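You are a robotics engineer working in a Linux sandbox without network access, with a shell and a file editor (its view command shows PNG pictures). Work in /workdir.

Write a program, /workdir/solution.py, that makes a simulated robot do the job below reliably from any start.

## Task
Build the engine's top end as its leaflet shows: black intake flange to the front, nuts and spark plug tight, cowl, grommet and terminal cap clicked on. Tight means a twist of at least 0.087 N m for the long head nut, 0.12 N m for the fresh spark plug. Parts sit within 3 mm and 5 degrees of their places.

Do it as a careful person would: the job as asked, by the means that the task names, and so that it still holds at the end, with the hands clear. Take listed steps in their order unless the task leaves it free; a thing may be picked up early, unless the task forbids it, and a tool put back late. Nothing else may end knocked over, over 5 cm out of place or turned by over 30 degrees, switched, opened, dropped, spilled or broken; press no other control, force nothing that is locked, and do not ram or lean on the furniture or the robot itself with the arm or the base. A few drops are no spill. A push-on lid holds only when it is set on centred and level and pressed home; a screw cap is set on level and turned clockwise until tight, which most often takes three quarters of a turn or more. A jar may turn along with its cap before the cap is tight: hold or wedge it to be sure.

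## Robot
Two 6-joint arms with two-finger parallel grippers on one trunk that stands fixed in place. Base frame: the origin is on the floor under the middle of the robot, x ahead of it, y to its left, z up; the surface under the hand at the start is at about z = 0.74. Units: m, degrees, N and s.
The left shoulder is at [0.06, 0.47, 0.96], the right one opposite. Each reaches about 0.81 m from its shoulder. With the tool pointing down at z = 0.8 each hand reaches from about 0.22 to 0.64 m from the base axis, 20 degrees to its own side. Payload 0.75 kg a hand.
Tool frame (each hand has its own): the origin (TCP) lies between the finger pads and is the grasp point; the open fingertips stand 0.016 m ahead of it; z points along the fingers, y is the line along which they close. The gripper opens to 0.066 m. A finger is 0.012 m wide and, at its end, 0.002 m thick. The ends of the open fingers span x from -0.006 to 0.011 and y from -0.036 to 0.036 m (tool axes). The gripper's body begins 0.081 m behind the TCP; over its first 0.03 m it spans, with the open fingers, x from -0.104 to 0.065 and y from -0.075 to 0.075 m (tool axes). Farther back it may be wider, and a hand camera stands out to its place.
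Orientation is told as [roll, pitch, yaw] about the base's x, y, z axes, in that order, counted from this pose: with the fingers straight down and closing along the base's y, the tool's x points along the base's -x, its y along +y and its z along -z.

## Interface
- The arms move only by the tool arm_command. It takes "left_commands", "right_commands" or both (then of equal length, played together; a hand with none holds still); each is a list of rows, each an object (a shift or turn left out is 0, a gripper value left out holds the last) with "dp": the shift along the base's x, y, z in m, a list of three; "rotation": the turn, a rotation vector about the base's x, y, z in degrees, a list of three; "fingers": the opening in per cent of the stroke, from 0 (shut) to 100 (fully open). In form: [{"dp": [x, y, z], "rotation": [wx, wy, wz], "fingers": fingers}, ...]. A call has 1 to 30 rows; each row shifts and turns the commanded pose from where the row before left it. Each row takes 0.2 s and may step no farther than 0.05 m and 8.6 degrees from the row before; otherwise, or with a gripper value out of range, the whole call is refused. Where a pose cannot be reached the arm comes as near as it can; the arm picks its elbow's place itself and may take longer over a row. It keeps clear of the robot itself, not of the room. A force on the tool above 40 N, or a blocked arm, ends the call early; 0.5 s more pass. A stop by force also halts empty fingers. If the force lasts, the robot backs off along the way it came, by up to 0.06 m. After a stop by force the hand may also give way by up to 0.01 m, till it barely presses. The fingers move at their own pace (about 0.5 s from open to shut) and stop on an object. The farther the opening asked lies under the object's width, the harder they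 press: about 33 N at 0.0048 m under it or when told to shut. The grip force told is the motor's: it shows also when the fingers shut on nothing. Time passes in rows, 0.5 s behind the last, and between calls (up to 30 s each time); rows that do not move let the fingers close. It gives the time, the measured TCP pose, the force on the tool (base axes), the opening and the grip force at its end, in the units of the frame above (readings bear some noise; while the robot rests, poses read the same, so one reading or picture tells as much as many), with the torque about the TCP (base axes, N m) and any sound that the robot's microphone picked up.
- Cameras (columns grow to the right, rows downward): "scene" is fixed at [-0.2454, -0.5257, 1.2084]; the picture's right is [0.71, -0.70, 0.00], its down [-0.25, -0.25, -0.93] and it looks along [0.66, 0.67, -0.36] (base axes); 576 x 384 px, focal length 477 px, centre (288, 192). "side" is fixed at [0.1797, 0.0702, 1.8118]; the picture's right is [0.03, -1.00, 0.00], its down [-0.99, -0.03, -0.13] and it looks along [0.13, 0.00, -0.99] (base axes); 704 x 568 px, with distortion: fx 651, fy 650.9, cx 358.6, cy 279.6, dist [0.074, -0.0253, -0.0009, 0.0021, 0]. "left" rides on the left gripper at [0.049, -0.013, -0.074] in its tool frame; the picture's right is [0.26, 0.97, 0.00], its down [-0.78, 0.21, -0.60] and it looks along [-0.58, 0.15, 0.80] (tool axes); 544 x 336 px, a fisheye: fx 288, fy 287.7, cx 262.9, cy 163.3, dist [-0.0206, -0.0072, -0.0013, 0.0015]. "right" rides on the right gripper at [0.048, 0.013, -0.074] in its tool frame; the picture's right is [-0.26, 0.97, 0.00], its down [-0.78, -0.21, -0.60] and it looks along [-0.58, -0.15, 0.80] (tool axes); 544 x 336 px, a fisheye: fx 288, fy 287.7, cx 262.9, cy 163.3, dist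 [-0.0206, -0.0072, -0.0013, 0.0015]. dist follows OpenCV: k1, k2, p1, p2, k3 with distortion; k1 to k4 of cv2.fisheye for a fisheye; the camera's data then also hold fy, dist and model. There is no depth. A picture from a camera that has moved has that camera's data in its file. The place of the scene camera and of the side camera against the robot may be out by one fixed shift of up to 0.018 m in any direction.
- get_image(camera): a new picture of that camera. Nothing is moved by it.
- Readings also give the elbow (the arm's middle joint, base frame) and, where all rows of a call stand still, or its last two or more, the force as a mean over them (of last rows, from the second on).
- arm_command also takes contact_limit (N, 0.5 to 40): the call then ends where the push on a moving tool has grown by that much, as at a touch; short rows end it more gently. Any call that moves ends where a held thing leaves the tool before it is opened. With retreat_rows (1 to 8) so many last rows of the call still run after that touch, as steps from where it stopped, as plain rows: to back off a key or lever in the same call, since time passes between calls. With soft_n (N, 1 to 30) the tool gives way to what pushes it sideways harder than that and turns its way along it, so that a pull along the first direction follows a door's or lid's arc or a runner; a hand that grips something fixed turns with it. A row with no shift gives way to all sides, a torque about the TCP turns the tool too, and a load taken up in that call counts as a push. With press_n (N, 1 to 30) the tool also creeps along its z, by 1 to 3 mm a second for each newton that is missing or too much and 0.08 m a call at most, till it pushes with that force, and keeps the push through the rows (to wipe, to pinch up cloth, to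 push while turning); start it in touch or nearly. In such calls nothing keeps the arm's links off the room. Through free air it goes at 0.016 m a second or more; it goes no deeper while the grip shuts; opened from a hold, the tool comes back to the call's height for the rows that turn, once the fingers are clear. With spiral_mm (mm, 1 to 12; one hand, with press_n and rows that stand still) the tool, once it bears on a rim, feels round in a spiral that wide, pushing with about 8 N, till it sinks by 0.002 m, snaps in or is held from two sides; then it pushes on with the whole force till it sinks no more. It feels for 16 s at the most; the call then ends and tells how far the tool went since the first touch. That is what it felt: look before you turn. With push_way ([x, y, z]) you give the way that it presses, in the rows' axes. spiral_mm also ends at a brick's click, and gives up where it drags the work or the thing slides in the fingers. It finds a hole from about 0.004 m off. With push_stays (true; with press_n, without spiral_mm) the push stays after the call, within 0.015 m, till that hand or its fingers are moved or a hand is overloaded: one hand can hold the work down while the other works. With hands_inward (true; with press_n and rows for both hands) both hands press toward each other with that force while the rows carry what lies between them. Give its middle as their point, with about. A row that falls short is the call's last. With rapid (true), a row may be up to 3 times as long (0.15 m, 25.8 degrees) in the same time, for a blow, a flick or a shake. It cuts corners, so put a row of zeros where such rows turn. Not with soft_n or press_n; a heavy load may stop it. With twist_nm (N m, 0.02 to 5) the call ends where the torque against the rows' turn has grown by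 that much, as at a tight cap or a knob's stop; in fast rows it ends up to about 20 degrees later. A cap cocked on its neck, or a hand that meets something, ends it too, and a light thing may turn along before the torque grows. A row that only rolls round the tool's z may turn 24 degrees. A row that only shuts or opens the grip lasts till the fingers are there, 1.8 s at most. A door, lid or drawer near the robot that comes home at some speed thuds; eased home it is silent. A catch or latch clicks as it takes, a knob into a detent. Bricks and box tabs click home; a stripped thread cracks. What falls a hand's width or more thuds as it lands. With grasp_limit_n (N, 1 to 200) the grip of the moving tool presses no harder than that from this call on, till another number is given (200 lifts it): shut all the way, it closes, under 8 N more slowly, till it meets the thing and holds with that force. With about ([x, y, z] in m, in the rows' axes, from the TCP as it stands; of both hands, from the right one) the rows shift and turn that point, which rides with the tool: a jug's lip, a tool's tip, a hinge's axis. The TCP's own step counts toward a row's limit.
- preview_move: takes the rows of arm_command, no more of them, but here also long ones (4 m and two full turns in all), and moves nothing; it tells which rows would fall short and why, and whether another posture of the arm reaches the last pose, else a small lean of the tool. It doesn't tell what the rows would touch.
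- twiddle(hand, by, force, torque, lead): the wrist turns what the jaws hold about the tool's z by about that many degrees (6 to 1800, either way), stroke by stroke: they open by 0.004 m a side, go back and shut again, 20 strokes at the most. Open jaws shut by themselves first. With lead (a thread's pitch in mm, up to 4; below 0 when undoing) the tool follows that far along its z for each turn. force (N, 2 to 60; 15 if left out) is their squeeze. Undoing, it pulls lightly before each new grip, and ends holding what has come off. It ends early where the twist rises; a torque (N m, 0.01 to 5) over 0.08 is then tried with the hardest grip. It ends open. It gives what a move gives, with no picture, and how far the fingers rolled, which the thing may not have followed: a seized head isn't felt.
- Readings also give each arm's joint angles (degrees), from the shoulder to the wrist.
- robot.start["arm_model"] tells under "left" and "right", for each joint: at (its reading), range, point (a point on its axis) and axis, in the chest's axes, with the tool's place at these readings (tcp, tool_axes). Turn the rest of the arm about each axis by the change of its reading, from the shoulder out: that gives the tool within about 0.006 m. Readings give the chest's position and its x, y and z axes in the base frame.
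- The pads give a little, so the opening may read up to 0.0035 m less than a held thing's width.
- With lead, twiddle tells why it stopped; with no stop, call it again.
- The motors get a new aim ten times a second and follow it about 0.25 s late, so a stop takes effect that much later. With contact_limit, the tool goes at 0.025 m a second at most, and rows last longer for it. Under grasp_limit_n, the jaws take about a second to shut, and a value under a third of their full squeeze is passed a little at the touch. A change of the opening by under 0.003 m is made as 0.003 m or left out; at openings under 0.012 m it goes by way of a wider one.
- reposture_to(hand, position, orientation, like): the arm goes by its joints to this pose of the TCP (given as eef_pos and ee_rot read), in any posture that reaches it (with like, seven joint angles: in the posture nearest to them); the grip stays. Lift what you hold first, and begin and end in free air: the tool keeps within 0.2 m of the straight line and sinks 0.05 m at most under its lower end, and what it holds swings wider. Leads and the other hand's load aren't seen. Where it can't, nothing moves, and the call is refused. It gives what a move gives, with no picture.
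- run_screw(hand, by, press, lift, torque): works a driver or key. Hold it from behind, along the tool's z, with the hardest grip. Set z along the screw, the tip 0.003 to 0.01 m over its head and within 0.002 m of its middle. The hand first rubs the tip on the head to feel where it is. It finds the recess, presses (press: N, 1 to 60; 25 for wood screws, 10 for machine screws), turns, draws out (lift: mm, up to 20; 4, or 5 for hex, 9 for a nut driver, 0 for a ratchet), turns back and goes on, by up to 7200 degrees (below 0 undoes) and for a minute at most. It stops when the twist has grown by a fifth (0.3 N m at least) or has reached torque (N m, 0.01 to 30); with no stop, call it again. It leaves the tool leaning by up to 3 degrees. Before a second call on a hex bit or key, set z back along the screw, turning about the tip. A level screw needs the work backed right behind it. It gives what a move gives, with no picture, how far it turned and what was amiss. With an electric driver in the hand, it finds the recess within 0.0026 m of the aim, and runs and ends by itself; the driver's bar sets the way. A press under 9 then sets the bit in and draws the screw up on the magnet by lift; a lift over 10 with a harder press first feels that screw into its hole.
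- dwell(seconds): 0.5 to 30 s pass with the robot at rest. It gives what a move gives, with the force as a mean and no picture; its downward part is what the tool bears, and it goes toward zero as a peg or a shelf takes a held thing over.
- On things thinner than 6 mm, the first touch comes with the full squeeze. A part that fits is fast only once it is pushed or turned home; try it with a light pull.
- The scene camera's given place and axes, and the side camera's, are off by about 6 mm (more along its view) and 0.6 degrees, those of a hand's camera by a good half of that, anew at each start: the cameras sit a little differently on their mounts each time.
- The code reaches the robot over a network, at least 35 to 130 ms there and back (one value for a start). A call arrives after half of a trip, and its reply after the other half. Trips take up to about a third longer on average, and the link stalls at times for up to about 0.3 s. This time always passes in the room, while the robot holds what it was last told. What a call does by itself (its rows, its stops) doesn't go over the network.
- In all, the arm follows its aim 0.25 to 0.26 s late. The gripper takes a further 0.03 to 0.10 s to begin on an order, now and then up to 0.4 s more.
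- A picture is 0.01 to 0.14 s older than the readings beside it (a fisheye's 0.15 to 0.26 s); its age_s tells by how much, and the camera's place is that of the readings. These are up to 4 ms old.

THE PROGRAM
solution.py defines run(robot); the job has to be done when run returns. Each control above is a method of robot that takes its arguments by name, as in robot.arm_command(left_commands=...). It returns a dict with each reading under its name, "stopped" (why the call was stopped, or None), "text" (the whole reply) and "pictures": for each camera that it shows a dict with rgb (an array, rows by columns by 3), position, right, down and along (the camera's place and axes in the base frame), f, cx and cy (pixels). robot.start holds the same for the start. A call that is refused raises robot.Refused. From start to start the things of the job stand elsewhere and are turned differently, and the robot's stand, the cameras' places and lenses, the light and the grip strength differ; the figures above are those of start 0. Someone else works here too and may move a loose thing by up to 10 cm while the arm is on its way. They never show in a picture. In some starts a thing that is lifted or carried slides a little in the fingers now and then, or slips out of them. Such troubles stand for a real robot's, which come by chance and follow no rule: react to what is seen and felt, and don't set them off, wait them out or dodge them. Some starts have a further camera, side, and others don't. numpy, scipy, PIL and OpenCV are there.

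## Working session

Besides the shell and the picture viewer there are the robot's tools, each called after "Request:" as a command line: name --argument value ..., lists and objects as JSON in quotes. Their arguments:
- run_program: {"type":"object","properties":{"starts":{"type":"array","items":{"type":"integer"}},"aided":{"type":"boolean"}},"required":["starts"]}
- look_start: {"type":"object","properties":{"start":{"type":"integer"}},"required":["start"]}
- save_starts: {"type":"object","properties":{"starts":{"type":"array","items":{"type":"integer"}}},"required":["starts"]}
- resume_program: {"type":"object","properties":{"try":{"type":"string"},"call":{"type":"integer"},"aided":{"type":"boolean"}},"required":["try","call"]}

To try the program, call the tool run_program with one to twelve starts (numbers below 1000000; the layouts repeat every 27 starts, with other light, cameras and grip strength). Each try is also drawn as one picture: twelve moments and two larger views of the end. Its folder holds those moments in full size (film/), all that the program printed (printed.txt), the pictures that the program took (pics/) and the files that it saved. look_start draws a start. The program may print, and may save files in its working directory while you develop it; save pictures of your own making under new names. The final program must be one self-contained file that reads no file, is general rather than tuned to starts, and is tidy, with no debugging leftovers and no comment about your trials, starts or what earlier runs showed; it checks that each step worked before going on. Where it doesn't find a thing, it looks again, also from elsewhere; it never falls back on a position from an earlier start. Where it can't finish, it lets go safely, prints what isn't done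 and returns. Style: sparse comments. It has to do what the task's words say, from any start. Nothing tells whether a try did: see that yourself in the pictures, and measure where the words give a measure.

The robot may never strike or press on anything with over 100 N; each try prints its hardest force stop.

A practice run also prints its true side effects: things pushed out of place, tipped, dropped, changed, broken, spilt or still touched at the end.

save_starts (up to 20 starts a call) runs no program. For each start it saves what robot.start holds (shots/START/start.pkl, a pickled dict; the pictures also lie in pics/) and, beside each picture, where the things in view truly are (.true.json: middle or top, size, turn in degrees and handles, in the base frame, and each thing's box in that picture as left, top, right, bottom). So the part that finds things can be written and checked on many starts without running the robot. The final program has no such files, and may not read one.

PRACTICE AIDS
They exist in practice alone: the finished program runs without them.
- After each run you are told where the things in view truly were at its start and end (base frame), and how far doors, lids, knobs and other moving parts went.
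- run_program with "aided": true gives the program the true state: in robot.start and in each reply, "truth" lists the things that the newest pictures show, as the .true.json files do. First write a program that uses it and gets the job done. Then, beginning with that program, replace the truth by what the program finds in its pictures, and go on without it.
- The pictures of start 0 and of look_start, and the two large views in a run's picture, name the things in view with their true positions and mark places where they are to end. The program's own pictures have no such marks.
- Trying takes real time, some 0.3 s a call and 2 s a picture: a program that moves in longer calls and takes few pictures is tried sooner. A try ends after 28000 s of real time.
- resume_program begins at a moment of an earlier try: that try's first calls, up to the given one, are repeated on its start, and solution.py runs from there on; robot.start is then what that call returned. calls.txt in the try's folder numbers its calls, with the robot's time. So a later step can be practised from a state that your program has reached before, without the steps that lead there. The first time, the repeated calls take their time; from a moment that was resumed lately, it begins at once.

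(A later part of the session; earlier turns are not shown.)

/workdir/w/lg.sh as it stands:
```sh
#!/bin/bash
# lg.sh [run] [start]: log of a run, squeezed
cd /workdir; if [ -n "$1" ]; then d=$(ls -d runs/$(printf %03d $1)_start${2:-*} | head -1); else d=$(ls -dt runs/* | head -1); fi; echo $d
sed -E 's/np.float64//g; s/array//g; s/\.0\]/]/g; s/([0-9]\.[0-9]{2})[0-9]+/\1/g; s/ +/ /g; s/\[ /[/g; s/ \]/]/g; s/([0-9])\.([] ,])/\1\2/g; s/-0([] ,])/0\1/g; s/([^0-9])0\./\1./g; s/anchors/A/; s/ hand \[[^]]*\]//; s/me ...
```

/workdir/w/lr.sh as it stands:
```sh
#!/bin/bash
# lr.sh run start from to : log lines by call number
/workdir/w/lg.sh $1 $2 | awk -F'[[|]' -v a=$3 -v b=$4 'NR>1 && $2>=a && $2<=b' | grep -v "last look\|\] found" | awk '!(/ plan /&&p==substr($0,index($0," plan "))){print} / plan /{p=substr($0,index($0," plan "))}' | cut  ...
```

Request:
run_program --starts '[272,273,275,277,278,279,281,285,287,291,294,295]' --aided true

```text
start 272: the program ran to its end; ended at 3196 s after 2077 calls; force stops 0; side effects: none; picture: runs/056_start272/film.png
truly, at the start (base frame, m): base gasket middle [0.41, 0.241, 0.755], turned -93.0 degrees; cylinder barrel middle [0.63, 0.108, 0.764], turned -116.0 degrees; copper head gasket middle [0.403, 0.161, 0.756], turned -89.0 degrees; cylinder head middle [0.549, 0.26, 0.754], turned -14.0 degrees; head washer middle [0.385, -0.179, 0.756], turned -90.0 degrees; head washer middle [0.385, -0.223, 0.756], turned -90.0 degrees; head washer middle [0.388, -0.255, 0.747], turned -95.0 degrees; head washer middle [0.385, -0.311, 0.756], turned -90.0 degrees; long head nut middle [0.476, -0.105, 0.745], turned -70.0 degrees; long head nut middle [0.558, -0.128, 0.745], turned 104.0 degrees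; long head nut middle [0.441, -0.159, 0.748], turned -113.0 degrees; long head nut middle [0.531, -0.322, 0.745], turned -89.0 degrees; fresh spark plug middle [0.515, -0.17, 0.767], turned -90.0 degrees; red cowl middle [0.506, -0.248, 0.761], turned -81.0 degrees; cowl grommet middle [0.596, -0.185, 0.747], turned 154.0 degrees; terminal cap middle [0.66, -0.203, 0.749], turned 107.0 degrees
truly, at the end (base frame, m): base gasket middle [0.539, -0.02, 0.823], turned -90.0 degrees; cylinder barrel middle [0.537, -0.02, 0.848], turned -90.0 degrees; copper head gasket middle [0.54, -0.02, 0.872], turned -91.0 degrees; cylinder head middle [0.54, -0.021, 0.887], turned -90.0 degrees; head washer middle [0.52, -0.04, 0.887], turned -47.0 degrees; head washer middle [0.52, 0.0, 0.887], turned -77.0 degrees; head washer middle [0.56, -0.04, 0.887], turned -114.0 degrees; head washer middle [0.56, 0.0, 0.887], turned -44.0 degrees; long head nut middle [0.52, 0.0, 0.896], turned -133.0 degrees; long head nut middle [0.56, -0.04, 0.896], turned -91.0 degrees; long head nut middle [0.56, 0.0, 0.896], turned 9.0 degrees; long head nut middle [0.52, -0.04, 0.896], turned 122.0 degrees; fresh spark plug middle [0.54, -0.021, 0.915], turned -15.0 degrees; red cowl middle [0.54, -0.021, 0.898], turned -91.0 degrees; cowl grommet middle [0.54, -0.021, 0.921], turned 169.0 degrees; terminal cap middle [0.344, -0.117, 0.749], turned 74.0 degrees
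done 15 t=3196 real 6686 cpu 212

start 273: the program ran to its end; ended at 3076 s after 1939 calls; force stops 0; side effects: none; picture: runs/056_start273/film.png
truly, at the start (base frame, m): base gasket middle [0.305, 0.3, 0.756], turned -90.0 degrees; cylinder barrel middle [0.408, 0.139, 0.764], turned -94.0 degrees; copper head gasket middle [0.305, 0.21, 0.756], turned -90.0 degrees; cylinder head middle [0.503, 0.331, 0.754], turned -72.0 degrees; head washer middle [0.285, -0.129, 0.756], turned -90.0 degrees; head washer middle [0.285, -0.173, 0.756], turned -90.0 degrees; head washer middle [0.284, -0.23, 0.747], turned -76.0 degrees; head washer middle [0.285, -0.261, 0.756], turned -90.0 degrees; long head nut middle [0.369, -0.14, 0.748], turned -85.0 degrees; long head nut middle [0.349, -0.182, 0.745], turned 177.0 degrees; long head nut middle [0.424, -0.178, 0.748], turned -92.0 degrees; long head nut middle [0.225, -0.141, 0.748], turned -91.0 degrees; fresh spark plug middle [0.415, -0.12, 0.767], turned -90.0 degrees; red cowl middle [0.445, -0.248, 0.761], turned -81.0 degrees; cowl grommet middle [0.537, -0.063, 0.747], turned -108.0 degrees; terminal cap middle [0.63, -0.148, 0.749], turned 27.0 degrees
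truly, at the end (base frame, m): base gasket middle [0.44, 0.03, 0.823], turned -89.0 degrees; cylinder barrel middle [0.437, 0.03, 0.848], turned -90.0 degrees; copper head gasket middle [0.44, 0.03, 0.872], turned 179.0 degrees; cylinder head middle [0.44, 0.031, 0.887], turned -90.0 degrees; head washer middle [0.42, 0.05, 0.887], turned 104.0 degrees; head washer middle [0.459, 0.05, 0.887], turned 134.0 degrees; head washer middle [0.459, 0.01, 0.887], turned 127.0 degrees; head washer middle [0.42, 0.011, 0.887], turned 149.0 degrees; long head nut middle [0.46, 0.05, 0.896], turned -113.0 degrees; long head nut middle [0.46, 0.01, 0.896], turned -10.0 degrees; long head nut middle [0.42, 0.01, 0.896], turned -52.0 degrees; long head nut middle [0.42, 0.05, 0.896], turned -158.0 degrees; fresh spark plug middle [0.44, 0.031, 0.915], turned 1.0 degrees; red cowl middle [0.44, 0.031, 0.898], turned -92.0 degrees; cowl grommet middle [0.44, 0.031, 0.921], turned -109.0 degrees; terminal cap middle [0.44, 0.031, 0.938], turned -168.0 degrees
done 16 t=3076 real 5123 cpu 218

start 275: the program ran to its end; ended at 2905 s after 1955 calls; force stops 0; side effects: none; picture: runs/056_start275/film.png
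truly, at the start (base frame, m): base gasket middle [0.305, 0.25, 0.756], turned -90.0 degrees; cylinder barrel middle [0.423, 0.116, 0.764], turned 26.0 degrees; copper head gasket middle [0.305, 0.16, 0.756], turned -90.0 degrees; cylinder head middle [0.513, 0.237, 0.754], turned 164.0 degrees; head washer middle [0.285, -0.179, 0.756], turned -90.0 degrees; head washer middle [0.285, -0.223, 0.756], turned -90.0 degrees; head washer middle [0.285, -0.267, 0.756], turned -90.0 degrees; head washer middle [0.285, -0.311, 0.756], turned -90.0 degrees; long head nut middle [0.364, -0.19, 0.748], turned -111.0 degrees; long head nut middle [0.374, -0.107, 0.748], turned -95.0 degrees; long head nut middle [0.273, -0.135, 0.748], turned -74.0 degrees; long head nut middle [0.348, -0.253, 0.745], turned 90.0 degrees; fresh spark plug middle [0.415, -0.199, 0.749], turned 177.0 degrees; red cowl middle [0.435, -0.299, 0.761], turned -77.0 degrees; cowl grommet middle [0.548, -0.117, 0.747], turned -99.0 degrees; terminal cap middle [0.485, -0.201, 0.749], turned -111.0 degrees
truly, at the end (base frame, m): base gasket middle [0.44, -0.02, 0.823], turned 91.0 degrees; cylinder barrel middle [0.437, -0.02, 0.848], turned -90.0 degrees; copper head gasket middle [0.44, -0.02, 0.872], turned -180.0 degrees; cylinder head middle [0.44, -0.02, 0.887], turned 90.0 degrees; head washer middle [0.42, -0.04, 0.887], turned -71.0 degrees; head washer middle [0.46, 0.0, 0.887], turned 110.0 degrees; head washer middle [0.42, 0.0, 0.887], turned -165.0 degrees; long head nut middle [0.46, 0.0, 0.896], turned 6.0 degrees; long head nut middle [0.42, 0.0, 0.896], turned 2.0 degrees; long head nut middle [0.42, -0.04, 0.896], turned -112.0 degrees; long head nut middle [0.46, -0.04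, 0.896], turned -101.0 degrees; fresh spark plug middle [0.44, -0.02, 0.915], turned -13.0 degrees; red cowl middle [0.44, -0.02, 0.898], turned -90.0 degrees; cowl grommet middle [0.44, -0.02, 0.921], turned -99.0 degrees; terminal cap middle [0.44, -0.02, 0.938], turned -62.0 degrees; wound line spool middle [0.3, 0.445, 0.759], turned -90.0 degrees
done 16 t=2905 real 4781 cpu 170

start 277: the program ran to its end; ended at 3478 s after 2220 calls; force stops 0; side effects: none; picture: runs/056_start277/film.png
truly, at the start (base frame, m): base gasket middle [0.403, 0.196, 0.756], turned -94.0 degrees; cylinder barrel middle [0.596, 0.061, 0.764], turned -140.0 degrees; copper head gasket middle [0.405, 0.11, 0.756], turned -90.0 degrees; cylinder head middle [0.55, 0.219, 0.754], turned 139.0 degrees; head washer middle [0.385, -0.229, 0.756], turned -90.0 degrees; head washer middle [0.382, -0.287, 0.747], turned -90.0 degrees; head washer middle [0.383, -0.326, 0.752], turned -89.0 degrees; head washer middle [0.385, -0.361, 0.756], turned -90.0 degrees; long head nut middle [0.449, -0.215, 0.745], turned -132.0 degrees; long head nut middle [0.344, -0.21, 0.748], turned -87.0 degrees; long head nut middle [0.439, -0.288, 0.748], turned -110.0 degrees; long head nut middle [0.476, -0.258, 0.748], turned -95.0 degrees; fresh spark plug middle [0.515, -0.22, 0.767], turned -90.0 degrees; red cowl middle [0.544, -0.314, 0.761], turned 2.0 degrees; cowl grommet middle [0.631, -0.183, 0.747], turned -55.0 degrees; terminal cap middle [0.672, -0.286, 0.756], turned -55.0 degrees
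truly, at the end (base frame, m): base gasket middle [0.54, -0.07, 0.823], turned -90.0 degrees; cylinder barrel middle [0.537, -0.07, 0.848], turned -90.0 degrees; copper head gasket middle [0.539, -0.07, 0.872], turned 179.0 degrees; cylinder head middle [0.54, -0.069, 0.887], turned 90.0 degrees; head washer middle [0.56, -0.05, 0.887], turned 134.0 degrees; head washer middle [0.52, -0.05, 0.887], turned 7.0 degrees; head washer middle [0.52, -0.089, 0.887], turned -46.0 degrees; long head nut middle [0.56, -0.09, 0.896], turned -22.0 degrees; long head nut middle [0.52, -0.09, 0.896], turned 6.0 degrees; long head nut middle [0.56, -0.05, 0.896], turned 68.0 degrees; long head nut middle [0.52, -0.05, 0.896], turned 3.0 degrees; fresh spark plug middle [0.54, -0.069, 0.915], turned -15.0 degrees; red cowl middle [0.54, -0.069, 0.898], turned 91.0 degrees; cowl grommet middle [0.54, -0.069, 0.921], turned -39.0 degrees; terminal cap middle [0.54, -0.069, 0.938], turned -16.0 degrees; wound line spool middle [0.4, 0.395, 0.759], turned -90.0 degrees
done 16 t=3478 real 5745 cpu 238

start 278: the program ran to its end; ended at 3269 s after 2105 calls; force stops 0; side effects: none; picture: runs/056_start278/film.png
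truly, at the start (base frame, m): base gasket middle [0.355, 0.3, 0.756], turned -90.0 degrees; cylinder barrel middle [0.47, 0.189, 0.764], turned -116.0 degrees; copper head gasket middle [0.355, 0.21, 0.756], turned -90.0 degrees; cylinder head middle [0.665, 0.211, 0.754], turned 5.0 degrees; head washer middle [0.329, -0.142, 0.747], turned -87.0 degrees; head washer middle [0.335, -0.173, 0.756], turned -90.0 degrees; head washer middle [0.335, -0.217, 0.756], turned -90.0 degrees; head washer middle [0.339, -0.248, 0.747], turned -95.0 degrees; long head nut middle [0.416, -0.012, 0.748], turned -93.0 degrees; long head nut middle [0.385, -0.205, 0.748], turned -104.0 degrees; long head nut middle [0.371, -0.252, 0.745], turned -28.0 degrees; long head nut middle [0.38, -0.13, 0.748], turned -115.0 degrees; fresh spark plug middle [0.44, -0.101, 0.749], turned -111.0 degrees; red cowl middle [0.467, -0.232, 0.761], turned -143.0 degrees; cowl grommet middle [0.527, -0.125, 0.747], turned -109.0 degrees; terminal cap middle [0.58, -0.116, 0.756], turned -88.0 degrees
truly, at the end (base frame, m): base gasket middle [0.489, 0.03, 0.823], turned -90.0 degrees; cylinder barrel middle [0.487, 0.03, 0.848], turned -90.0 degrees; copper head gasket middle [0.49, 0.03, 0.872], turned -90.0 degrees; cylinder head middle [0.489, 0.031, 0.887], turned -90.0 degrees; head washer middle [0.51, 0.011, 0.887], turned 93.0 degrees; head washer middle [0.51, 0.051, 0.887], turned 134.0 degrees; head washer middle [0.47, 0.011, 0.887], turned -47.0 degrees; head washer middle [0.469, 0.051, 0.887], turned -6.0 degrees; long head nut middle [0.47, 0.05, 0.896], turned -117.0 degrees; long head nut middle [0.51, 0.05, 0.896], turned 14.0 degrees; long head nut middle [0.51, 0.01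, 0.896], turned -60.0 degrees; long head nut middle [0.47, 0.01, 0.896], turned -157.0 degrees; fresh spark plug middle [0.489, 0.031, 0.915], turned 152.0 degrees; red cowl middle [0.489, 0.031, 0.898], turned 91.0 degrees; cowl grommet middle [0.489, 0.031, 0.921], turned -124.0 degrees; terminal cap middle [0.489, 0.031, 0.938], turned -76.0 degrees
done 16 t=3269 real 5818 cpu 242

start 279: the program ran to its end; ended at 3475 s after 2272 calls; force stops 0; side effects: none; picture: runs/056_start279/film.png
truly, at the start (base frame, m): base gasket middle [0.355, 0.2, 0.756], turned -90.0 degrees; cylinder barrel middle [0.446, 0.143, 0.764], turned -70.0 degrees; copper head gasket middle [0.356, 0.113, 0.756], turned -86.0 degrees; cylinder head middle [0.331, 0.292, 0.754], turned 174.0 degrees; head washer middle [0.335, -0.229, 0.756], turned -90.0 degrees; head washer middle [0.335, -0.273, 0.756], turned -90.0 degrees; head washer middle [0.332, -0.328, 0.75], turned -95.0 degrees; head washer middle [0.335, -0.361, 0.756], turned -90.0 degrees; long head nut middle [0.476, -0.169, 0.748], turned -101.0 degrees; long head nut middle [0.28, -0.235, 0.748], turned -67.0 degrees; long head nut middle [0.286, -0.276, 0.745], turned -169.0 degrees; long head nut middle [0.446, -0.276, 0.745], turned -167.0 degrees; fresh spark plug middle [0.465, -0.22, 0.767], turned -90.0 degrees; red cowl middle [0.485, -0.354, 0.761], turned -86.0 degrees; cowl grommet middle [0.579, -0.167, 0.747], turned -58.0 degrees; terminal cap middle [0.704, -0.268, 0.749], turned 40.0 degrees
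truly, at the end (base frame, m): base gasket middle [0.49, -0.071, 0.823], turned -90.0 degrees; cylinder barrel middle [0.487, -0.071, 0.848], turned -90.0 degrees; copper head gasket middle [0.491, -0.07, 0.872], turned -91.0 degrees; cylinder head middle [0.491, -0.07, 0.887], turned 90.0 degrees; head washer middle [0.47, -0.09, 0.887], turned -45.0 degrees; head washer middle [0.51, -0.05, 0.887], turned 135.0 degrees; head washer middle [0.47, -0.05, 0.887], turned -24.0 degrees; head washer middle [0.51, -0.09, 0.887], turned -166.0 degrees; long head nut middle [0.47, -0.09, 0.896], turned -58.0 degrees; long head nut middle [0.51, -0.05, 0.896], turned -117.0 degrees; long head nut middle [0.51, -0.09, 0.896], turned -71.0 degrees; long head nut middle [0.47, -0.05, 0.896], turned -106.0 degrees; fresh spark plug middle [0.491, -0.07, 0.915], turned -74.0 degrees; red cowl middle [0.491, -0.07, 0.898], turned -90.0 degrees; cowl grommet middle [0.491, -0.07, 0.921], turned -90.0 degrees; terminal cap middle [0.491, -0.07, 0.938], turned 136.0 degrees
done 16 t=3475 real 5519 cpu 265

start 281: the program ran to its end; ended at 3080 s after 1991 calls; force stops 0; side effects: none; picture: runs/056_start281/film.png
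truly, at the start (base frame, m): base gasket middle [0.303, 0.402, 0.756], turned -89.0 degrees; cylinder barrel middle [0.446, 0.316, 0.764], turned -131.0 degrees; copper head gasket middle [0.305, 0.31, 0.756], turned -90.0 degrees; cylinder head middle [0.486, 0.421, 0.754], turned 111.0 degrees; head washer middle [0.285, -0.029, 0.756], turned -90.0 degrees; head washer middle [0.286, -0.06, 0.747], turned -92.0 degrees; head washer middle [0.285, -0.117, 0.756], turned -90.0 degrees; head washer middle [0.285, -0.161, 0.756], turned -90.0 degrees; long head nut middle [0.369, 0.052, 0.745], turned -179.0 degrees; long head nut middle [0.352, -0.09, 0.748], turned -120.0 degrees; long head nut middle [0.334, -0.033, 0.745], turned -161.0 degrees; long head nut middle [0.463, -0.033, 0.748], turned -105.0 degrees; fresh spark plug middle [0.415, -0.02, 0.767], turned -90.0 degrees; red cowl middle [0.445, -0.126, 0.761], turned -105.0 degrees; cowl grommet middle [0.542, 0.074, 0.747], turned -97.0 degrees; terminal cap middle [0.521, -0.039, 0.756], turned -60.0 degrees
truly, at the end (base frame, m): base gasket middle [0.44, 0.13, 0.823], turned -90.0 degrees; cylinder barrel middle [0.437, 0.13, 0.848], turned -90.0 degrees; copper head gasket middle [0.44, 0.13, 0.872], turned -90.0 degrees; cylinder head middle [0.439, 0.13, 0.887], turned 90.0 degrees; head washer middle [0.42, 0.111, 0.887], turned -54.0 degrees; head washer middle [0.46, 0.11, 0.887], turned 131.0 degrees; head washer middle [0.46, 0.151, 0.887], turned 149.0 degrees; head washer middle [0.42, 0.151, 0.887], turned -132.0 degrees; long head nut middle [0.46, 0.11, 0.896], turned -143.0 degrees; long head nut middle [0.46, 0.15, 0.896], turned -7.0 degrees; long head nut middle [0.42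, 0.15, 0.896], turned -135.0 degrees; long head nut middle [0.42, 0.11, 0.896], turned -85.0 degrees; fresh spark plug middle [0.439, 0.13, 0.915], turned -45.0 degrees; red cowl middle [0.439, 0.13, 0.898], turned -90.0 degrees; cowl grommet middle [0.439, 0.13, 0.921], turned -94.0 degrees; terminal cap middle [0.439, 0.13, 0.938], turned -79.0 degrees
done 16 t=3080 real 4968 cpu 248

start 285: the program ran to its end; ended at 3670 s after 2482 calls; force stops 0; side effects: none; picture: runs/056_start285/film.png
truly, at the start (base frame, m): base gasket middle [0.305, 0.35, 0.756], turned -90.0 degrees; cylinder barrel middle [0.477, 0.217, 0.764], turned 108.0 degrees; copper head gasket middle [0.305, 0.26, 0.756], turned -90.0 degrees; cylinder head middle [0.424, 0.343, 0.754], turned 69.0 degrees; head washer middle [0.285, -0.079, 0.756], turned -90.0 degrees; head washer middle [0.282, -0.135, 0.747], turned -80.0 degrees; head washer middle [0.285, -0.167, 0.756], turned -90.0 degrees; head washer middle [0.285, -0.211, 0.756], turned -90.0 degrees; long head nut middle [0.406, -0.017, 0.745], turned 157.0 degrees; long head nut middle [0.358, -0.116, 0.748], turned -101.0 degrees; long head nut middle [0.248, -0.087, 0.745], turned 7.0 degrees; long head nut middle [0.447, -0.107, 0.748], turned -77.0 degrees; fresh spark plug middle [0.415, -0.07, 0.767], turned -90.0 degrees; red cowl middle [0.45, -0.173, 0.761], turned -96.0 degrees; cowl grommet middle [0.558, 0.038, 0.747], turned -127.0 degrees; terminal cap middle [0.505, -0.085, 0.756], turned -92.0 degrees
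truly, at the end (base frame, m): base gasket middle [0.44, 0.08, 0.823], turned -91.0 degrees; cylinder barrel middle [0.438, 0.08, 0.848], turned -90.0 degrees; copper head gasket middle [0.44, 0.08, 0.872], turned -90.0 degrees; cylinder head middle [0.44, 0.081, 0.887], turned 90.0 degrees; head washer middle [0.42, 0.061, 0.887], turned 149.0 degrees; head washer middle [0.46, 0.06, 0.887], turned -23.0 degrees; head washer middle [0.42, 0.101, 0.887], turned 104.0 degrees; head washer middle [0.46, 0.101, 0.887], turned 134.0 degrees; long head nut middle [0.46, 0.06, 0.896], turned -74.0 degrees; long head nut middle [0.46, 0.1, 0.896], turned -25.0 degrees; long head nut middle [0.42, 0.1, 0.896], turned 95.0 degrees; long head nut middle [0.42, 0.06, 0.896], turned 85.0 degrees; fresh spark plug middle [0.44, 0.081, 0.915], turned -119.0 degrees; red cowl middle [0.44, 0.081, 0.898], turned -91.0 degrees; cowl grommet middle [0.44, 0.081, 0.921], turned -106.0 degrees; terminal cap middle [0.535, -0.023, 0.756], turned -20.0 degrees
done 15 t=3670 real 6911 cpu 272

start 287: the program ran to its end; ended at 3410 s after 2308 calls; force stops 0; side effects: none; picture: runs/056_start287/film.png
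truly, at the start (base frame, m): base gasket middle [0.455, 0.3, 0.756], turned -90.0 degrees; cylinder barrel middle [0.676, 0.21, 0.764], turned 133.0 degrees; copper head gasket middle [0.455, 0.21, 0.756], turned -90.0 degrees; cylinder head middle [0.563, 0.303, 0.754], turned -26.0 degrees; head washer middle [0.435, -0.129, 0.756], turned -90.0 degrees; head washer middle [0.434, -0.161, 0.747], turned -101.0 degrees; head washer middle [0.435, -0.217, 0.756], turned -90.0 degrees; head washer middle [0.435, -0.261, 0.756], turned -90.0 degrees; long head nut middle [0.585, -0.073, 0.745], turned 118.0 degrees; long head nut middle [0.397, -0.123, 0.748], turned -95.0 degrees; long head nut middle [0.476, -0.128, 0.748], turned -77.0 degrees; long head nut middle [0.514, -0.207, 0.748], turned -115.0 degrees; fresh spark plug middle [0.555, -0.149, 0.749], turned 162.0 degrees; red cowl middle [0.608, -0.246, 0.761], turned -75.0 degrees; cowl grommet middle [0.641, -0.148, 0.747], turned -88.0 degrees; terminal cap middle [0.681, -0.199, 0.749], turned 169.0 degrees
truly, at the end (base frame, m): base gasket middle [0.591, 0.03, 0.823], turned -90.0 degrees; cylinder barrel middle [0.587, 0.03, 0.848], turned -90.0 degrees; copper head gasket middle [0.59, 0.03, 0.872], turned 0.0 degrees; cylinder head middle [0.59, 0.029, 0.887], turned -90.0 degrees; head washer middle [0.61, 0.05, 0.887], turned -31.0 degrees; head washer middle [0.609, 0.01, 0.888], turned -143.0 degrees; head washer middle [0.57, 0.01, 0.887], turned -62.0 degrees; head washer middle [0.57, 0.05, 0.887], turned -23.0 degrees; long head nut middle [0.591, -0.082, 0.745], turned 125.0 degrees; long head nut middle [0.57, 0.01, 0.896], turned 7.0 degrees; long head nut middle [0.57, 0.05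, 0.896], turned 1.0 degrees; long head nut middle [0.61, 0.05, 0.896], turned -80.0 degrees; fresh spark plug middle [0.59, 0.029, 0.915], turned -75.0 degrees; red cowl middle [0.59, 0.029, 0.898], turned -90.0 degrees; cowl grommet middle [0.59, 0.029, 0.921], turned -105.0 degrees; terminal cap middle [0.59, 0.029, 0.938], turned -109.0 degrees
done 15 t=3410 real 6627 cpu 299

start 291: the program ran to its end; ended at 2958 s after 1986 calls; force stops 0; side effects: none; picture: runs/056_start291/film.png
truly, at the start (base frame, m): base gasket middle [0.302, 0.305, 0.756], turned -82.0 degrees; cylinder barrel middle [0.503, 0.145, 0.764], turned -128.0 degrees; copper head gasket middle [0.308, 0.208, 0.756], turned -89.0 degrees; cylinder head middle [0.476, 0.341, 0.754], turned 137.0 degrees; head washer middle [0.285, -0.129, 0.756], turned -90.0 degrees; head washer middle [0.285, -0.182, 0.751], turned -94.0 degrees; head washer middle [0.285, -0.217, 0.756], turned -90.0 degrees; head washer middle [0.285, -0.261, 0.756], turned -90.0 degrees; long head nut middle [0.479, -0.101, 0.748], turned -83.0 degrees; long head nut middle [0.347, -0.149, 0.748], turned -104.0 degrees; long head nut middle [0.244, -0.171, 0.745], turned -80.0 degrees; long head nut middle [0.232, -0.135, 0.748], turned -63.0 degrees; fresh spark plug middle [0.415, -0.12, 0.767], turned -90.0 degrees; red cowl middle [0.44, -0.25, 0.761], turned -91.0 degrees; cowl grommet middle [0.565, -0.116, 0.747], turned -82.0 degrees; terminal cap middle [0.504, -0.213, 0.756], turned -97.0 degrees
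truly, at the end (base frame, m): base gasket middle [0.44, 0.029, 0.823], turned -90.0 degrees; cylinder barrel middle [0.437, 0.03, 0.848], turned -90.0 degrees; cylinder head middle [0.44, 0.031, 0.887], turned 90.0 degrees; head washer middle [0.42, 0.051, 0.888], turned -168.0 degrees; head washer middle [0.46, 0.01, 0.887], turned -5.0 degrees; head washer middle [0.46, 0.05, 0.887], turned 134.0 degrees; head washer middle [0.42, 0.01, 0.887], turned -47.0 degrees; long head nut middle [0.46, 0.05, 0.896], turned -55.0 degrees; long head nut middle [0.335, -0.101, 0.745], turned -90.0 degrees; long head nut middle [0.46, 0.01, 0.896], turned -76.0 degrees; long head nut middle [0.42, 0.01, 0.896], turned -114.0 degrees; fresh spark plug middle [0.44, 0.031, 0.915], turned -135.0 degrees; red cowl middle [0.44, 0.031, 0.898], turned -90.0 degrees; cowl grommet middle [0.44, 0.031, 0.921], turned -62.0 degrees; terminal cap middle [0.44, 0.031, 0.938], turned -44.0 degrees; wound line spool middle [0.3, 0.495, 0.759], turned -90.0 degrees
done 15 t=2958 real 4999 cpu 221

start 294: the program ran to its end; ended at 3424 s after 2197 calls; force stops 0; side effects: none; picture: runs/056_start294/film.png
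truly, at the start (base frame, m): base gasket middle [0.357, 0.403, 0.756], turned -87.0 degrees; cylinder barrel middle [0.549, 0.266, 0.764], turned 98.0 degrees; copper head gasket middle [0.355, 0.31, 0.756], turned -90.0 degrees; cylinder head middle [0.515, 0.39, 0.754], turned 28.0 degrees; head washer middle [0.329, -0.029, 0.756], turned -88.0 degrees; head washer middle [0.34, -0.082, 0.751], turned -93.0 degrees; head washer middle [0.338, -0.129, 0.747], turned -91.0 degrees; head washer middle [0.335, -0.161, 0.756], turned -90.0 degrees; long head nut middle [0.409, -0.007, 0.745], turned -77.0 degrees; long head nut middle [0.506, 0.022, 0.748], turned -103.0 degrees; long head nut middle [0.291, -0.101, 0.748], turned -124.0 degrees; long head nut middle [0.379, -0.153, 0.748], turned -120.0 degrees; fresh spark plug middle [0.465, -0.02, 0.767], turned -90.0 degrees; red cowl middle [0.457, -0.148, 0.761], turned -84.0 degrees; cowl grommet middle [0.604, -0.005, 0.747], turned -92.0 degrees; terminal cap middle [0.533, -0.021, 0.749], turned 173.0 degrees
truly, at the end (base frame, m): base gasket middle [0.49, 0.13, 0.823], turned -90.0 degrees; cylinder barrel middle [0.487, 0.13, 0.848], turned -91.0 degrees; copper head gasket middle [0.49, 0.13, 0.872], turned 179.0 degrees; cylinder head middle [0.491, 0.13, 0.887], turned -90.0 degrees; head washer middle [0.51, 0.15, 0.887], turned -37.0 degrees; head washer middle [0.47, 0.111, 0.887], turned 35.0 degrees; head washer middle [0.47, 0.151, 0.887], turned 22.0 degrees; head washer middle [0.51, 0.11, 0.887], turned -100.0 degrees; long head nut middle [0.51, 0.11, 0.896], turned -146.0 degrees; long head nut middle [0.47, 0.15, 0.896], turned -26.0 degrees; long head nut middle [0.51, 0.15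, 0.896], turned -12.0 degrees; fresh spark plug middle [0.491, 0.13, 0.915], turned -45.0 degrees; red cowl middle [0.491, 0.13, 0.898], turned -91.0 degrees; cowl grommet middle [0.491, 0.13, 0.921], turned -93.0 degrees; terminal cap middle [0.491, 0.13, 0.938], turned -92.0 degrees; valve seat middle [0.44, -0.396, 0.744], turned -90.0 degrees
done 16 t=3424 real 5329 cpu 358

start 295: the program ran to its end; ended at 3336 s after 2174 calls; force stops 0; side effects: none; picture: runs/056_start295/film.png
truly, at the start (base frame, m): base gasket middle [0.355, 0.3, 0.756], turned -90.0 degrees; cylinder barrel middle [0.4, -0.027, 0.764], turned 107.0 degrees; copper head gasket middle [0.355, 0.205, 0.756], turned -95.0 degrees; cylinder head middle [0.44, 0.281, 0.754], turned -74.0 degrees; head washer middle [0.335, -0.129, 0.756], turned -90.0 degrees; head washer middle [0.33, -0.159, 0.747], turned -86.0 degrees; head washer middle [0.335, -0.217, 0.756], turned -90.0 degrees; head washer middle [0.335, -0.261, 0.756], turned -90.0 degrees; long head nut middle [0.5, -0.163, 0.748], turned -77.0 degrees; long head nut middle [0.374, -0.111, 0.748], turned -112.0 degrees; long head nut middle [0.289, -0.204, 0.748], turned -87.0 degrees; long head nut middle [0.373, -0.157, 0.748], turned -84.0 degrees; fresh spark plug middle [0.433, -0.139, 0.749], turned 100.0 degrees; red cowl middle [0.502, -0.238, 0.761], turned 44.0 degrees; cowl grommet middle [0.524, -0.079, 0.747], turned -91.0 degrees; terminal cap middle [0.581, -0.105, 0.756], turned -55.0 degrees
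truly, at the end (base frame, m): base gasket middle [0.49, 0.029, 0.823], turned -91.0 degrees; cylinder barrel middle [0.487, 0.03, 0.848], turned -91.0 degrees; copper head gasket middle [0.49, 0.03, 0.872], turned 0.0 degrees; cylinder head middle [0.49, 0.03, 0.887], turned -90.0 degrees; head washer middle [0.47, 0.011, 0.887], turned -46.0 degrees; head washer middle [0.509, 0.01, 0.887], turned 94.0 degrees; head washer middle [0.47, 0.05, 0.887], turned 102.0 degrees; head washer middle [0.51, 0.05, 0.887], turned 134.0 degrees; long head nut middle [0.47, 0.05, 0.896], turned 62.0 degrees; long head nut middle [0.51, 0.05, 0.896], turned -23.0 degrees; long head nut middle [0.47, 0.01, 0.896], turned -113.0 degrees; long head nut middle [0.51, 0.01, 0.896], turned 65.0 degrees; fresh spark plug middle [0.49, 0.03, 0.915], turned 141.0 degrees; red cowl middle [0.49, 0.03, 0.898], turned 90.0 degrees; cowl grommet middle [0.49, 0.03, 0.921], turned -92.0 degrees; terminal cap middle [0.49, 0.03, 0.938], turned -26.0 degrees
done 16 t=3336 real 5572 cpu 214
```

```bash
cd /workdir; python w/sm.py 56
```

```text
272(2): 0 1+ 2 3 4 5 6 7+ 8 9+ 10 11 12 13 14 15hhhhhhh<does not go@2056>
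273(3): 0 1 2 3 4 5 6 7+ 8 9 10 11 12 13hhhh 14 15+hh
275(5): 0 1h 2<sticks on its@375>+ 3 4 5 6 7 8 9 10 11 12 13hh 14 15hhhh
277(7): 0+ 1+ 2 3 4 5 6+ 7 8 9 10 11 12 13h 14 15hhhhhhh
278(8): 0 1 2 3 4 5 6+ 7+ 8 9 10 11+ 12<right arm cannot@1592>+ 13hhhhhhh 14 15hh
279(9): 0 1 2<slipped from fingers@354>+ 3 4 5h 6<fingers missed@641>++ 7 8 9 10 11<fingers missed@1384>+ 12 13hhhhhhh<does not go@1818>+<slipped from fingers@1857>+hhhh 14<slipped from fingers@2032>+ 15+
281(11): 0 1 2 3 4 5 6+h 7+ 8 9 10 11 12 13hhh 14 15h
285(15): 0 1 2 3 4 5 6 7+ 8 9 10 11 12 13 14<fingers missed@1793>+ 15hhhhhhh<does not go@1993>+hhhhhhh<does not go@2119>+hhhhhhh<does not go@2233>+hhhhhhh<does not go@2347>+hhhhhhh<does not go@2465>
287(17): 0 1+ 2 3 4<seems to have@509>+h 5<seems to have@588>+ 6 7+ 8+ 9 10 11<fingers missed@1405>+<fingers missed@1442>+<fingers missed@1479>+<fingers missed@1520>+<fingers missed@1555>+<fingers missed@1588>FAIL 12<fingers missed@1620>++ 13+hhhhhhh<does not go@1976>+hhh 14h 15
291(21): 0 1 2 3 4 5 6 7 8<slipped from fingers@700>+ 9 10<fingers missed@1079>+<fingers missed@1112>+<fingers missed@1145>+<fingers missed@1178>+<fingers missed@1211>+<fingers missed@1244>FAIL 11r 12 13hh 14 15hhhhhhh<does not go@1889>+
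294(24): 0 1 2 3 4+<no longer where@498>+ 5<slipped from fingers@579>+ 6+ 7 8 9 10+ 11 12 13h 14<seems to have@2016>+ 15
295(25): 0h 1+hhhhhh<does not go@440>+ 2 3 4 5 6 7+ 8 9 10 11<no longer where@1454>+ 12 13hh 14 15hh
```

```bash
cd /workdir; w/lr.sh 56 285 1880 1995 210; echo; w/lr.sh 56 272 1950 2010 210
```

```text
[1888|259] check grommet .90 [0 -.1 .1] lean .4 yaw 63 TRUE[0 1 181] err[0 -1 .6] tilt 0
[1888|259] === deliver 15 terminal cap t=3058 real 5067
[1888|259] plan terminal cap right cost 13 direct 13 pick 12 way 29 w 17.4 end 0 tilt 36 
[1897|261] examine terminal cap right [((.9), ([-.06, -.31, .02]), 1)] TRUE[65 -165 16] err[-.1 -.2 -.1] tilt 0
[1907|262] land 0 [.3 .1 .2] [-.2 -.4 -.3] q2 85 lively 5.6 F [-3 -2 2]
[1908|262] gap 16.5 for 17.4 force 33.0 miss [-.6 0 0]
[1913|262] watch [200 30 -106 0] 41
[1918|264] M .80/46 .65/66 A .82 .72 grip [-.4 .9 .8 0 .2 -.3] at [-1.7 -.5 213.9] lean 1.6 gap 16.5 F [-5 -6 -1] TRUE[-1 1 229] err[-.3 -1.3 1.2] tilt 0
[1923|266] M .85/47 .62/64 A .83 .65 grip [.7 -.1 -.5 .1 -.1 -.4] at [-.3 -.6 198.3] lean .4 gap 16.5 F [5 8 1] TRUE[0 1 214] err[-.4 -1.6 .5] tilt 1
[1923|266] hover 0
[1928|266] land 1 [0 .3 .1] [1.1 .5 7.1] q2 53 lively 5.3 F [-5 -8 4]
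[1931|268] M .89/47 .56/64 A .83 .69 grip [-.6 1.2 .3 .5 .2 -.5] at [.4 .1 191.4] lean .9 gap 16.5 F [-5 -5 4] TRUE[1 1 207] err[-.3 -.9 .7] tilt 0
[1932|268] hover 1
[1939|268] land 2 [-.4 .4 .3] [.2 .9 7.3] q2 55 lively 5.4 F [-5 -9 4]
[1942|270] M .79/47 .54/65 A .88 .73 grip [-.4 1.3 .2 .3 .1 -.1] at [0 .8 191.7] lean .8 gap 16.5 F [-5 -8 3] TRUE[1 2 207] err[-.8 -1.1 .9] tilt 1
[1943|270] hover 2
[1948|270] land 1 [-.2 0 .1] [.5 .2 6.7] q2 57 lively 5.4 F [-6 -10 4]
[1951|272] M .80/46 .63/65 A .90 .73 grip [-.2 .7 0 .3 0 -.3] at [.2 .1 191.3] lean .5 gap 16.5 F [-6 -8 4] TRUE[1 2 207] err[-.7 -1.9 .6] tilt 1
[1952|272] hover 3
[1955|272] land 0 [-.1 0 -.1] [.7 1 7.7] q2 58 lively 5.4 F [-5 -6 4]
[1958|274] M .83/47 .63/65 A .86 .72 grip [-.1 .6 -.2 .2 0 -.1] at [.9 1.2 192.3] lean .1 gap 16.5 F [-6 -8 4] TRUE[2 3 208] err[-1.1 -1.8 .5] tilt 2
[1959|274] hover 4
[1962|274] land 0 [0 .1 -.3] [.2 .5 7.4] q2 60 lively 5.4 F [-5 -9 4]
[1965|276] M .85/46 .57/65 A .89 .72 grip [0 .2 .1 .1 -.1 -.1] at [-.3 .6 191.6] lean .4 gap 16.5 F [-5 -8 5] TRUE[0 2 207] err[-.4 -1.5 .9] tilt 2
[1966|276] hover 5
[1971|276] land 1 [0 .3 -.3] [1.1 1 7.7] q2 60 lively 5.4 F [-4 -7 4]
[1974|278] M .81/47 .66/65 A .83 .74 grip [0 .6 -.3 .3 0 -.3] at [1.5 .7 192.3] lean .3 gap 16.5 F [-4 -6 2] TRUE[2 3 208] err[-.6 -2.3 .5] tilt 2
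[1975|278] hover 6
[1978|278] land 0 [.2 -.2 .4] [1.2 .4 7.4] q2 60 lively 5.4 F [-6 -8 5]
[1981|280] M .83/47 .58/64 A .84 .72 grip [.5 .7 -.3 .2 -.1 -.2] at [.8 1.2 192.2] lean .6 gap 16.5 F [-6 -7 5] TRUE[1 3 207] err[-.3 -1.7 1.5] tilt 1
[1982|280] hover 7
[1989|280] land 2 [-.1 .4 0] [.4 .8 6.8] q2 62 lively 5.5 F [-6 -8 4]
[1992|282] M .89/47 .58/64 A .83 .74 grip [-.1 2.8 0 .7 .1 -.4] at [-.1 -.6 190.9] lean 2.1 gap 16.5 F [-5 -7 4] TRUE[1 2 206] err[-.8 -2.1 1.1] tilt 2
[1993|282] TROUBLE the terminal cap does not go on

[1952|270] M .74/70 .47/59 A .56 .87 grip [.2 -.2 -.3 0 -.1 .1] at [.6 0 200.5] lean .6 gap 16.5 F [-4 -3 1] TRUE[0 1 216] err[.7 -1.2 .7] tilt 171
[1952|270] hover 0
[1961|270] land 3 [-.4 1.7 6.5] [.4 2.6 15.5] q2 60 lively 4.7 F [-2 -2 14]
[1964|272] M .63/70 .48/60 A .65 .86 grip [0 -.2 .7 -.2 .1 .2] at [.4 2.6 200] lean 2.6 gap 16.6 F [2 1 13] TRUE[0 3 215] err[.6 -1.1 1.3] tilt 173
[1965|272] hover 1
[1974|272] land 3 [1.4 .5 6.6] [1.8 1.4 15.8] q2 62 lively 4.8 F [0 -1 14]
[1977|274] M .49/72 .80/61 A .59 .86 grip [-.1 8.1 .8 -.5 .3 -1.8] at [.8 -.5 201.3] lean 6.4 gap 16.6 F [2 1 14] TRUE[1 1 215] err[.1 .3 2.4] tilt 173
[1978|274] hover 2
[1987|274] land 3 [1.6 .1 7.1] [1.9 .7 16.4] q2 65 lively 5.0 F [-1 -2 15]
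[1990|276] M .45/71 .68/62 A .49 .87 grip [-.3 .3 .5 0 0 0] at [1.8 -.6 200.8] lean 1.8 gap 16.6 F [0 -1 15] TRUE[1 0 215] err[1 -1.1 2] tilt 180
[1991|276] hover 3
[2000|276] land 3 [1.6 .6 6.9] [1.4 1 16.2] q2 67 lively 5.0 F [-4 -4 16]
[2003|278] M .42/72 .69/62 A .48 .86 grip [-.4 .7 -.3 0 0 -.2] at [1.5 .2 200.8] lean 1.1 gap 16.6 F [-3 -1 16] TRUE[1 1 215] err[.6 -1.1 2.1] tilt 179
[2004|278] hover 4
```

```bash
cd /workdir; w/lr.sh 56 287 1370 1445 190; echo; w/lr.sh 56 291 1045 1115 190; w/lr.sh 56 279 1355 1420 190; w/lr.sh 56 287 1590 1660 190
```

```text
[1373|211] check nut .77 [.1 0 .2] lean .6 yaw 31 TRUE[-20 20 156] err[0 0 .1] tilt 0
[1373|211] === deliver 11 nut t=2182 real 4220
[1373|211] plan nut right cost 105 direct 105 pick 66 way 79 w 10 end 18 tilt 54 
[1382|213] examine nut right [((.85), ([.55, .5 , -.23]), 90)] TRUE[-5 -103 5] err[-.3 -.5 -.2] yaw -24 tilt 90
[1382|213] plan nut right cost 117 direct 117 pick 78 way 79 w 10 end 18 tilt 54 
[1393|214] land 0 [.1 .3 -.6] [.9 1.7 4.6] q2 65 lively 5.1 F [-5 -4 7]
[1396|214] land 0 [.4 -.2 .3] [.8 1 4.7] q2 65 lively 5.1 F [-6 -5 6]
[1399|214] land 0 [-.1 -.6 -.2] [.9 1.7 4.7] q2 65 lively 5.1 F [-6 -6 6]
[1402|214] land 0 [-.1 -.2 -.4] [.6 1.8 4.5] q2 65 lively 5.1 F [-6 -5 5]
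[1402|214] gap 17.4 for 10 force .1 miss [.6 1.8 4.5]
[1405|214] TROUBLE the fingers missed the nut
[1405|214] === deliver 11 nut t=2226 real 4254
[1405|214] plan nut right cost 104 direct 104 pick 65 way 79 w 10 end 18 tilt 54 
[1415|216] examine nut right [((.84), ([.77, -1.35, .1]), 90)] TRUE[-5 -105 5] err[.4 .1 -.1] yaw -24 tilt 90
[1415|216] plan nut right cost 113 direct 113 pick 74 way 79 w 10 end 18 tilt 54 
[1430|217] land 2 [-.2 -.6 -.7] [1.1 .9 4.4] q2 66 lively 5.2 F [-5 -4 5]
[1433|217] land 0 [.3 -.7 -.2] [1.3 1.3 4.4] q2 66 lively 5.2 F [-6 -7 6]
[1436|217] land 0 [.2 0 0] [.8 1.3 4.3] q2 66 lively 5.2 F [-5 -5 4]
[1439|217] land 0 [.3 .3 -.2] [.6 1.3 4.5] q2 66 lively 5.2 F [-7 -6 7]
[1439|217] gap 17.8 for 10 force .0 miss [.6 1.3 4.5]
[1442|217] TROUBLE the fingers missed the nut
[1442|217] === deliver 11 nut t=2278 real 4291
[1442|217] plan nut right cost 104 direct 104 pick 65 way 79 w 10 end 18 tilt 54 

[1046|179] check nut .80 [.3 -.3 .4] lean .4 yaw 96 TRUE[-20 -20 156] err[.4 -.3 .3] yaw 1 tilt 0
[1046|179] === deliver 10 nut t=1564 real 2245
[1046|179] plan nut right cost 79 direct 79 pick 55 way 62 w 10 end 1 tilt 48 
[1055|181] examine nut right [((.83), ([-.34, .11, .39]), 91)] TRUE[-196 -201 5] err[-.9 -.1 .3] yaw -24 tilt 90
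[1055|181] plan nut right cost 66 direct 66 pick 42 way 62 w 10 end 1 tilt 48 
[1067|182] land 1 [.4 .4 -.5] [.7 .8 4.3] q2 73 lively 5.2 F [-2 -4 11]
[1070|182] land 0 [0 -.1 .1] [.1 1 4.4] q2 73 lively 5.2 F [-4 -4 10]
[1073|182] land 0 [.4 -.1 -.4] [.5 .4 4.3] q2 73 lively 5.2 F [-2 -4 10]
[1076|182] land 0 [-.1 0 -.1] [.4 .2 4.5] q2 73 lively 5.2 F [-3 -5 8]
[1076|182] gap 18.7 for 10 force .2 miss [.4 .2 4.5]
[1079|182] TROUBLE the fingers missed the nut
[1079|182] === deliver 10 nut t=1611 real 2286
[1079|182] plan nut right cost 64 direct 64 pick 41 way 62 w 10 end 1 tilt 48 
[1088|184] examine nut right [((.79), ([-.01, -.04, .03]), 90)] TRUE[-196 -201 5] err[-.9 -.1 .4] yaw -25 tilt 90
[1088|184] plan nut right cost 62 direct 62 pick 39 way 62 w 10 end 1 tilt 48 
[1100|185] land 1 [.6 .3 .3] [.3 1.2 4.1] q2 74 lively 5.2 F [-4 -4 9]
[1103|185] land 0 [0 .6 -.2] [-.1 .9 4.2] q2 74 lively 5.2 F [-3 -4 9]
[1106|185] land 0 [0 .1 -.1] [.3 .5 4.2] q2 74 lively 5.2 F [-3 -4 9]
[1109|185] land 0 [0 -.2 .1] [.1 .6 4.2] q2 74 lively 5.2 F [-2 -4 6]
[1109|185] gap 17.8 for 10 force .1 miss [.1 .6 4.2]
[1112|185] TROUBLE the fingers missed the nut
[1112|185] === deliver 10 nut t=1660 real 2330
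[1112|185] plan nut right cost 61 direct 61 pick 37 way 62 w 10 end 1 tilt 48 
[1355|209] examine nut right [((.8), ([-.82, -.46, -.27]), 89)] TRUE[-204 -206 5] err[-1.1 -.5 -.2] yaw -26 tilt 90
[1355|209] plan nut right cost 56 direct 56 pick 44 way 80 w 10 end 1 tilt 60 
[1367|210] land 1 [.6 -.3 .2] [1.7 0 3.6] q2 101 lively 5.2 F [-2 -2 11]
[1370|210] land 0 [-.3 -.2 0] [1.1 .2 3.6] q2 101 lively 5.2 F [-3 -2 10]
[1377|210] land 2 [.2 -.4 .2] [.8 0 3.6] q2 101 lively 5.2 F [-2 -2 10]
[1380|210] land 0 [-.2 -.3 -.2] [.8 .1 3.7] q2 101 lively 5.2 F [-3 -3 10]
[1380|210] gap 16.8 for 10 force .1 miss [.8 .1 3.7]
[1384|210] TROUBLE the fingers missed the nut
[1384|210] === deliver 11 nut t=2174 real 2841
[1384|210] plan nut right cost 55 direct 55 pick 43 way 80 w 10 end 1 tilt 60 
[1393|212] examine nut right [((.81), ([-.56, -.07, .6]), 89)] TRUE[-204 -206 5] err[-1.5 -.7 0] yaw -26 tilt 90
[1393|212] plan nut right cost 46 direct 46 pick 33 way 80 w 10 end 1 tilt 60 
[1405|213] land 1 [.5 0 -.4] [1.4 .1 3.5] q2 102 lively 5.2 F [-2 -2 9]
[1408|213] land 0 [.3 .1 -.1] [1.1 0 3.6] q2 102 lively 5.2 F [-3 -2 11]
[1411|213] land 0 [-.1 .4 -.3] [.8 .1 3.4] q2 102 lively 5.2 F [-3 -3 10]
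[1412|213] gap 9.0 for 10 force 29.3 miss [.8 .1 2.9]
[1417|213] watch [240 30 -7 0] 52
[1597|231] examine spark plug right [((.66), ([.22, .06, -.55]), 90)] TRUE[-35 -179 9] err[.2 -.4 .4] yaw -1 tilt 90
[1597|231] plan spark plug right cost 203 direct 203 pick 179 way 32 w 19.0 end 2 tilt 54 
[1607|232] land 0 [.5 .6 .3] [1.7 .9 4.4] q2 95 lively 5.6 F [-6 -4 7]
[1610|232] land 0 [.5 .1 -.3] [1.4 -.3 4.4] q2 95 lively 5.6 F [-5 -4 6]
[1613|232] land 0 [-.1 -.3 .1] [1.6 .5 4.4] q2 95 lively 5.6 F [-7 -4 9]
[1616|232] land 0 [0 -.1 .3] [1.9 1 4.5] q2 95 lively 5.6 F [-6 -4 7]
[1616|232] gap 27.1 for 19.0 force .0 miss [1.9 1 4.5]
[1620|232] TROUBLE the fingers missed the spark plug
[1620|232] === deliver 12 spark plug t=2529 real 4504
[1620|232] plan spark plug right cost 201 direct 201 pick 177 way 32 w 19.0 end 2 tilt 54 
[1629|234] examine spark plug right [((.71), ([2.95, 1.22, -.13]), 90)] TRUE[-32 -178 9] err[.1 -.3 .5] yaw -1 tilt 90
[1629|234] plan spark plug right cost 232 direct 372 pick 89 way 8 w 19.0 end 2 tilt 90 stage [-98 -24 9] lean 90
[1639|235] land 0 [.3 .1 0] [.7 -.1 2.8] q2 71 lively 5.6 F [-7 -4 6]
[1642|235] land 0 [-.3 .1 -.3] [1.2 -.5 2.8] q2 71 lively 5.6 F [-7 -5 5]
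[1647|235] land 1 [0 -.1 -.1] [1 0 2.6] q2 71 lively 5.6 F [-7 -4 5]
[1648|235] gap 17.6 for 19.0 force 32.7 miss [3 -1.7 3]
[1656|236] M .72/86 A .46 grip [3 .9 -1.8 -3.5 .1 .9] at [-100.8 -22.2 29] lean 88.4 gap 17.6 F [0 0 -2] TRUE[-89 -40 30] err[-.2 -1.5 -.4] yaw 29 tilt 88
```

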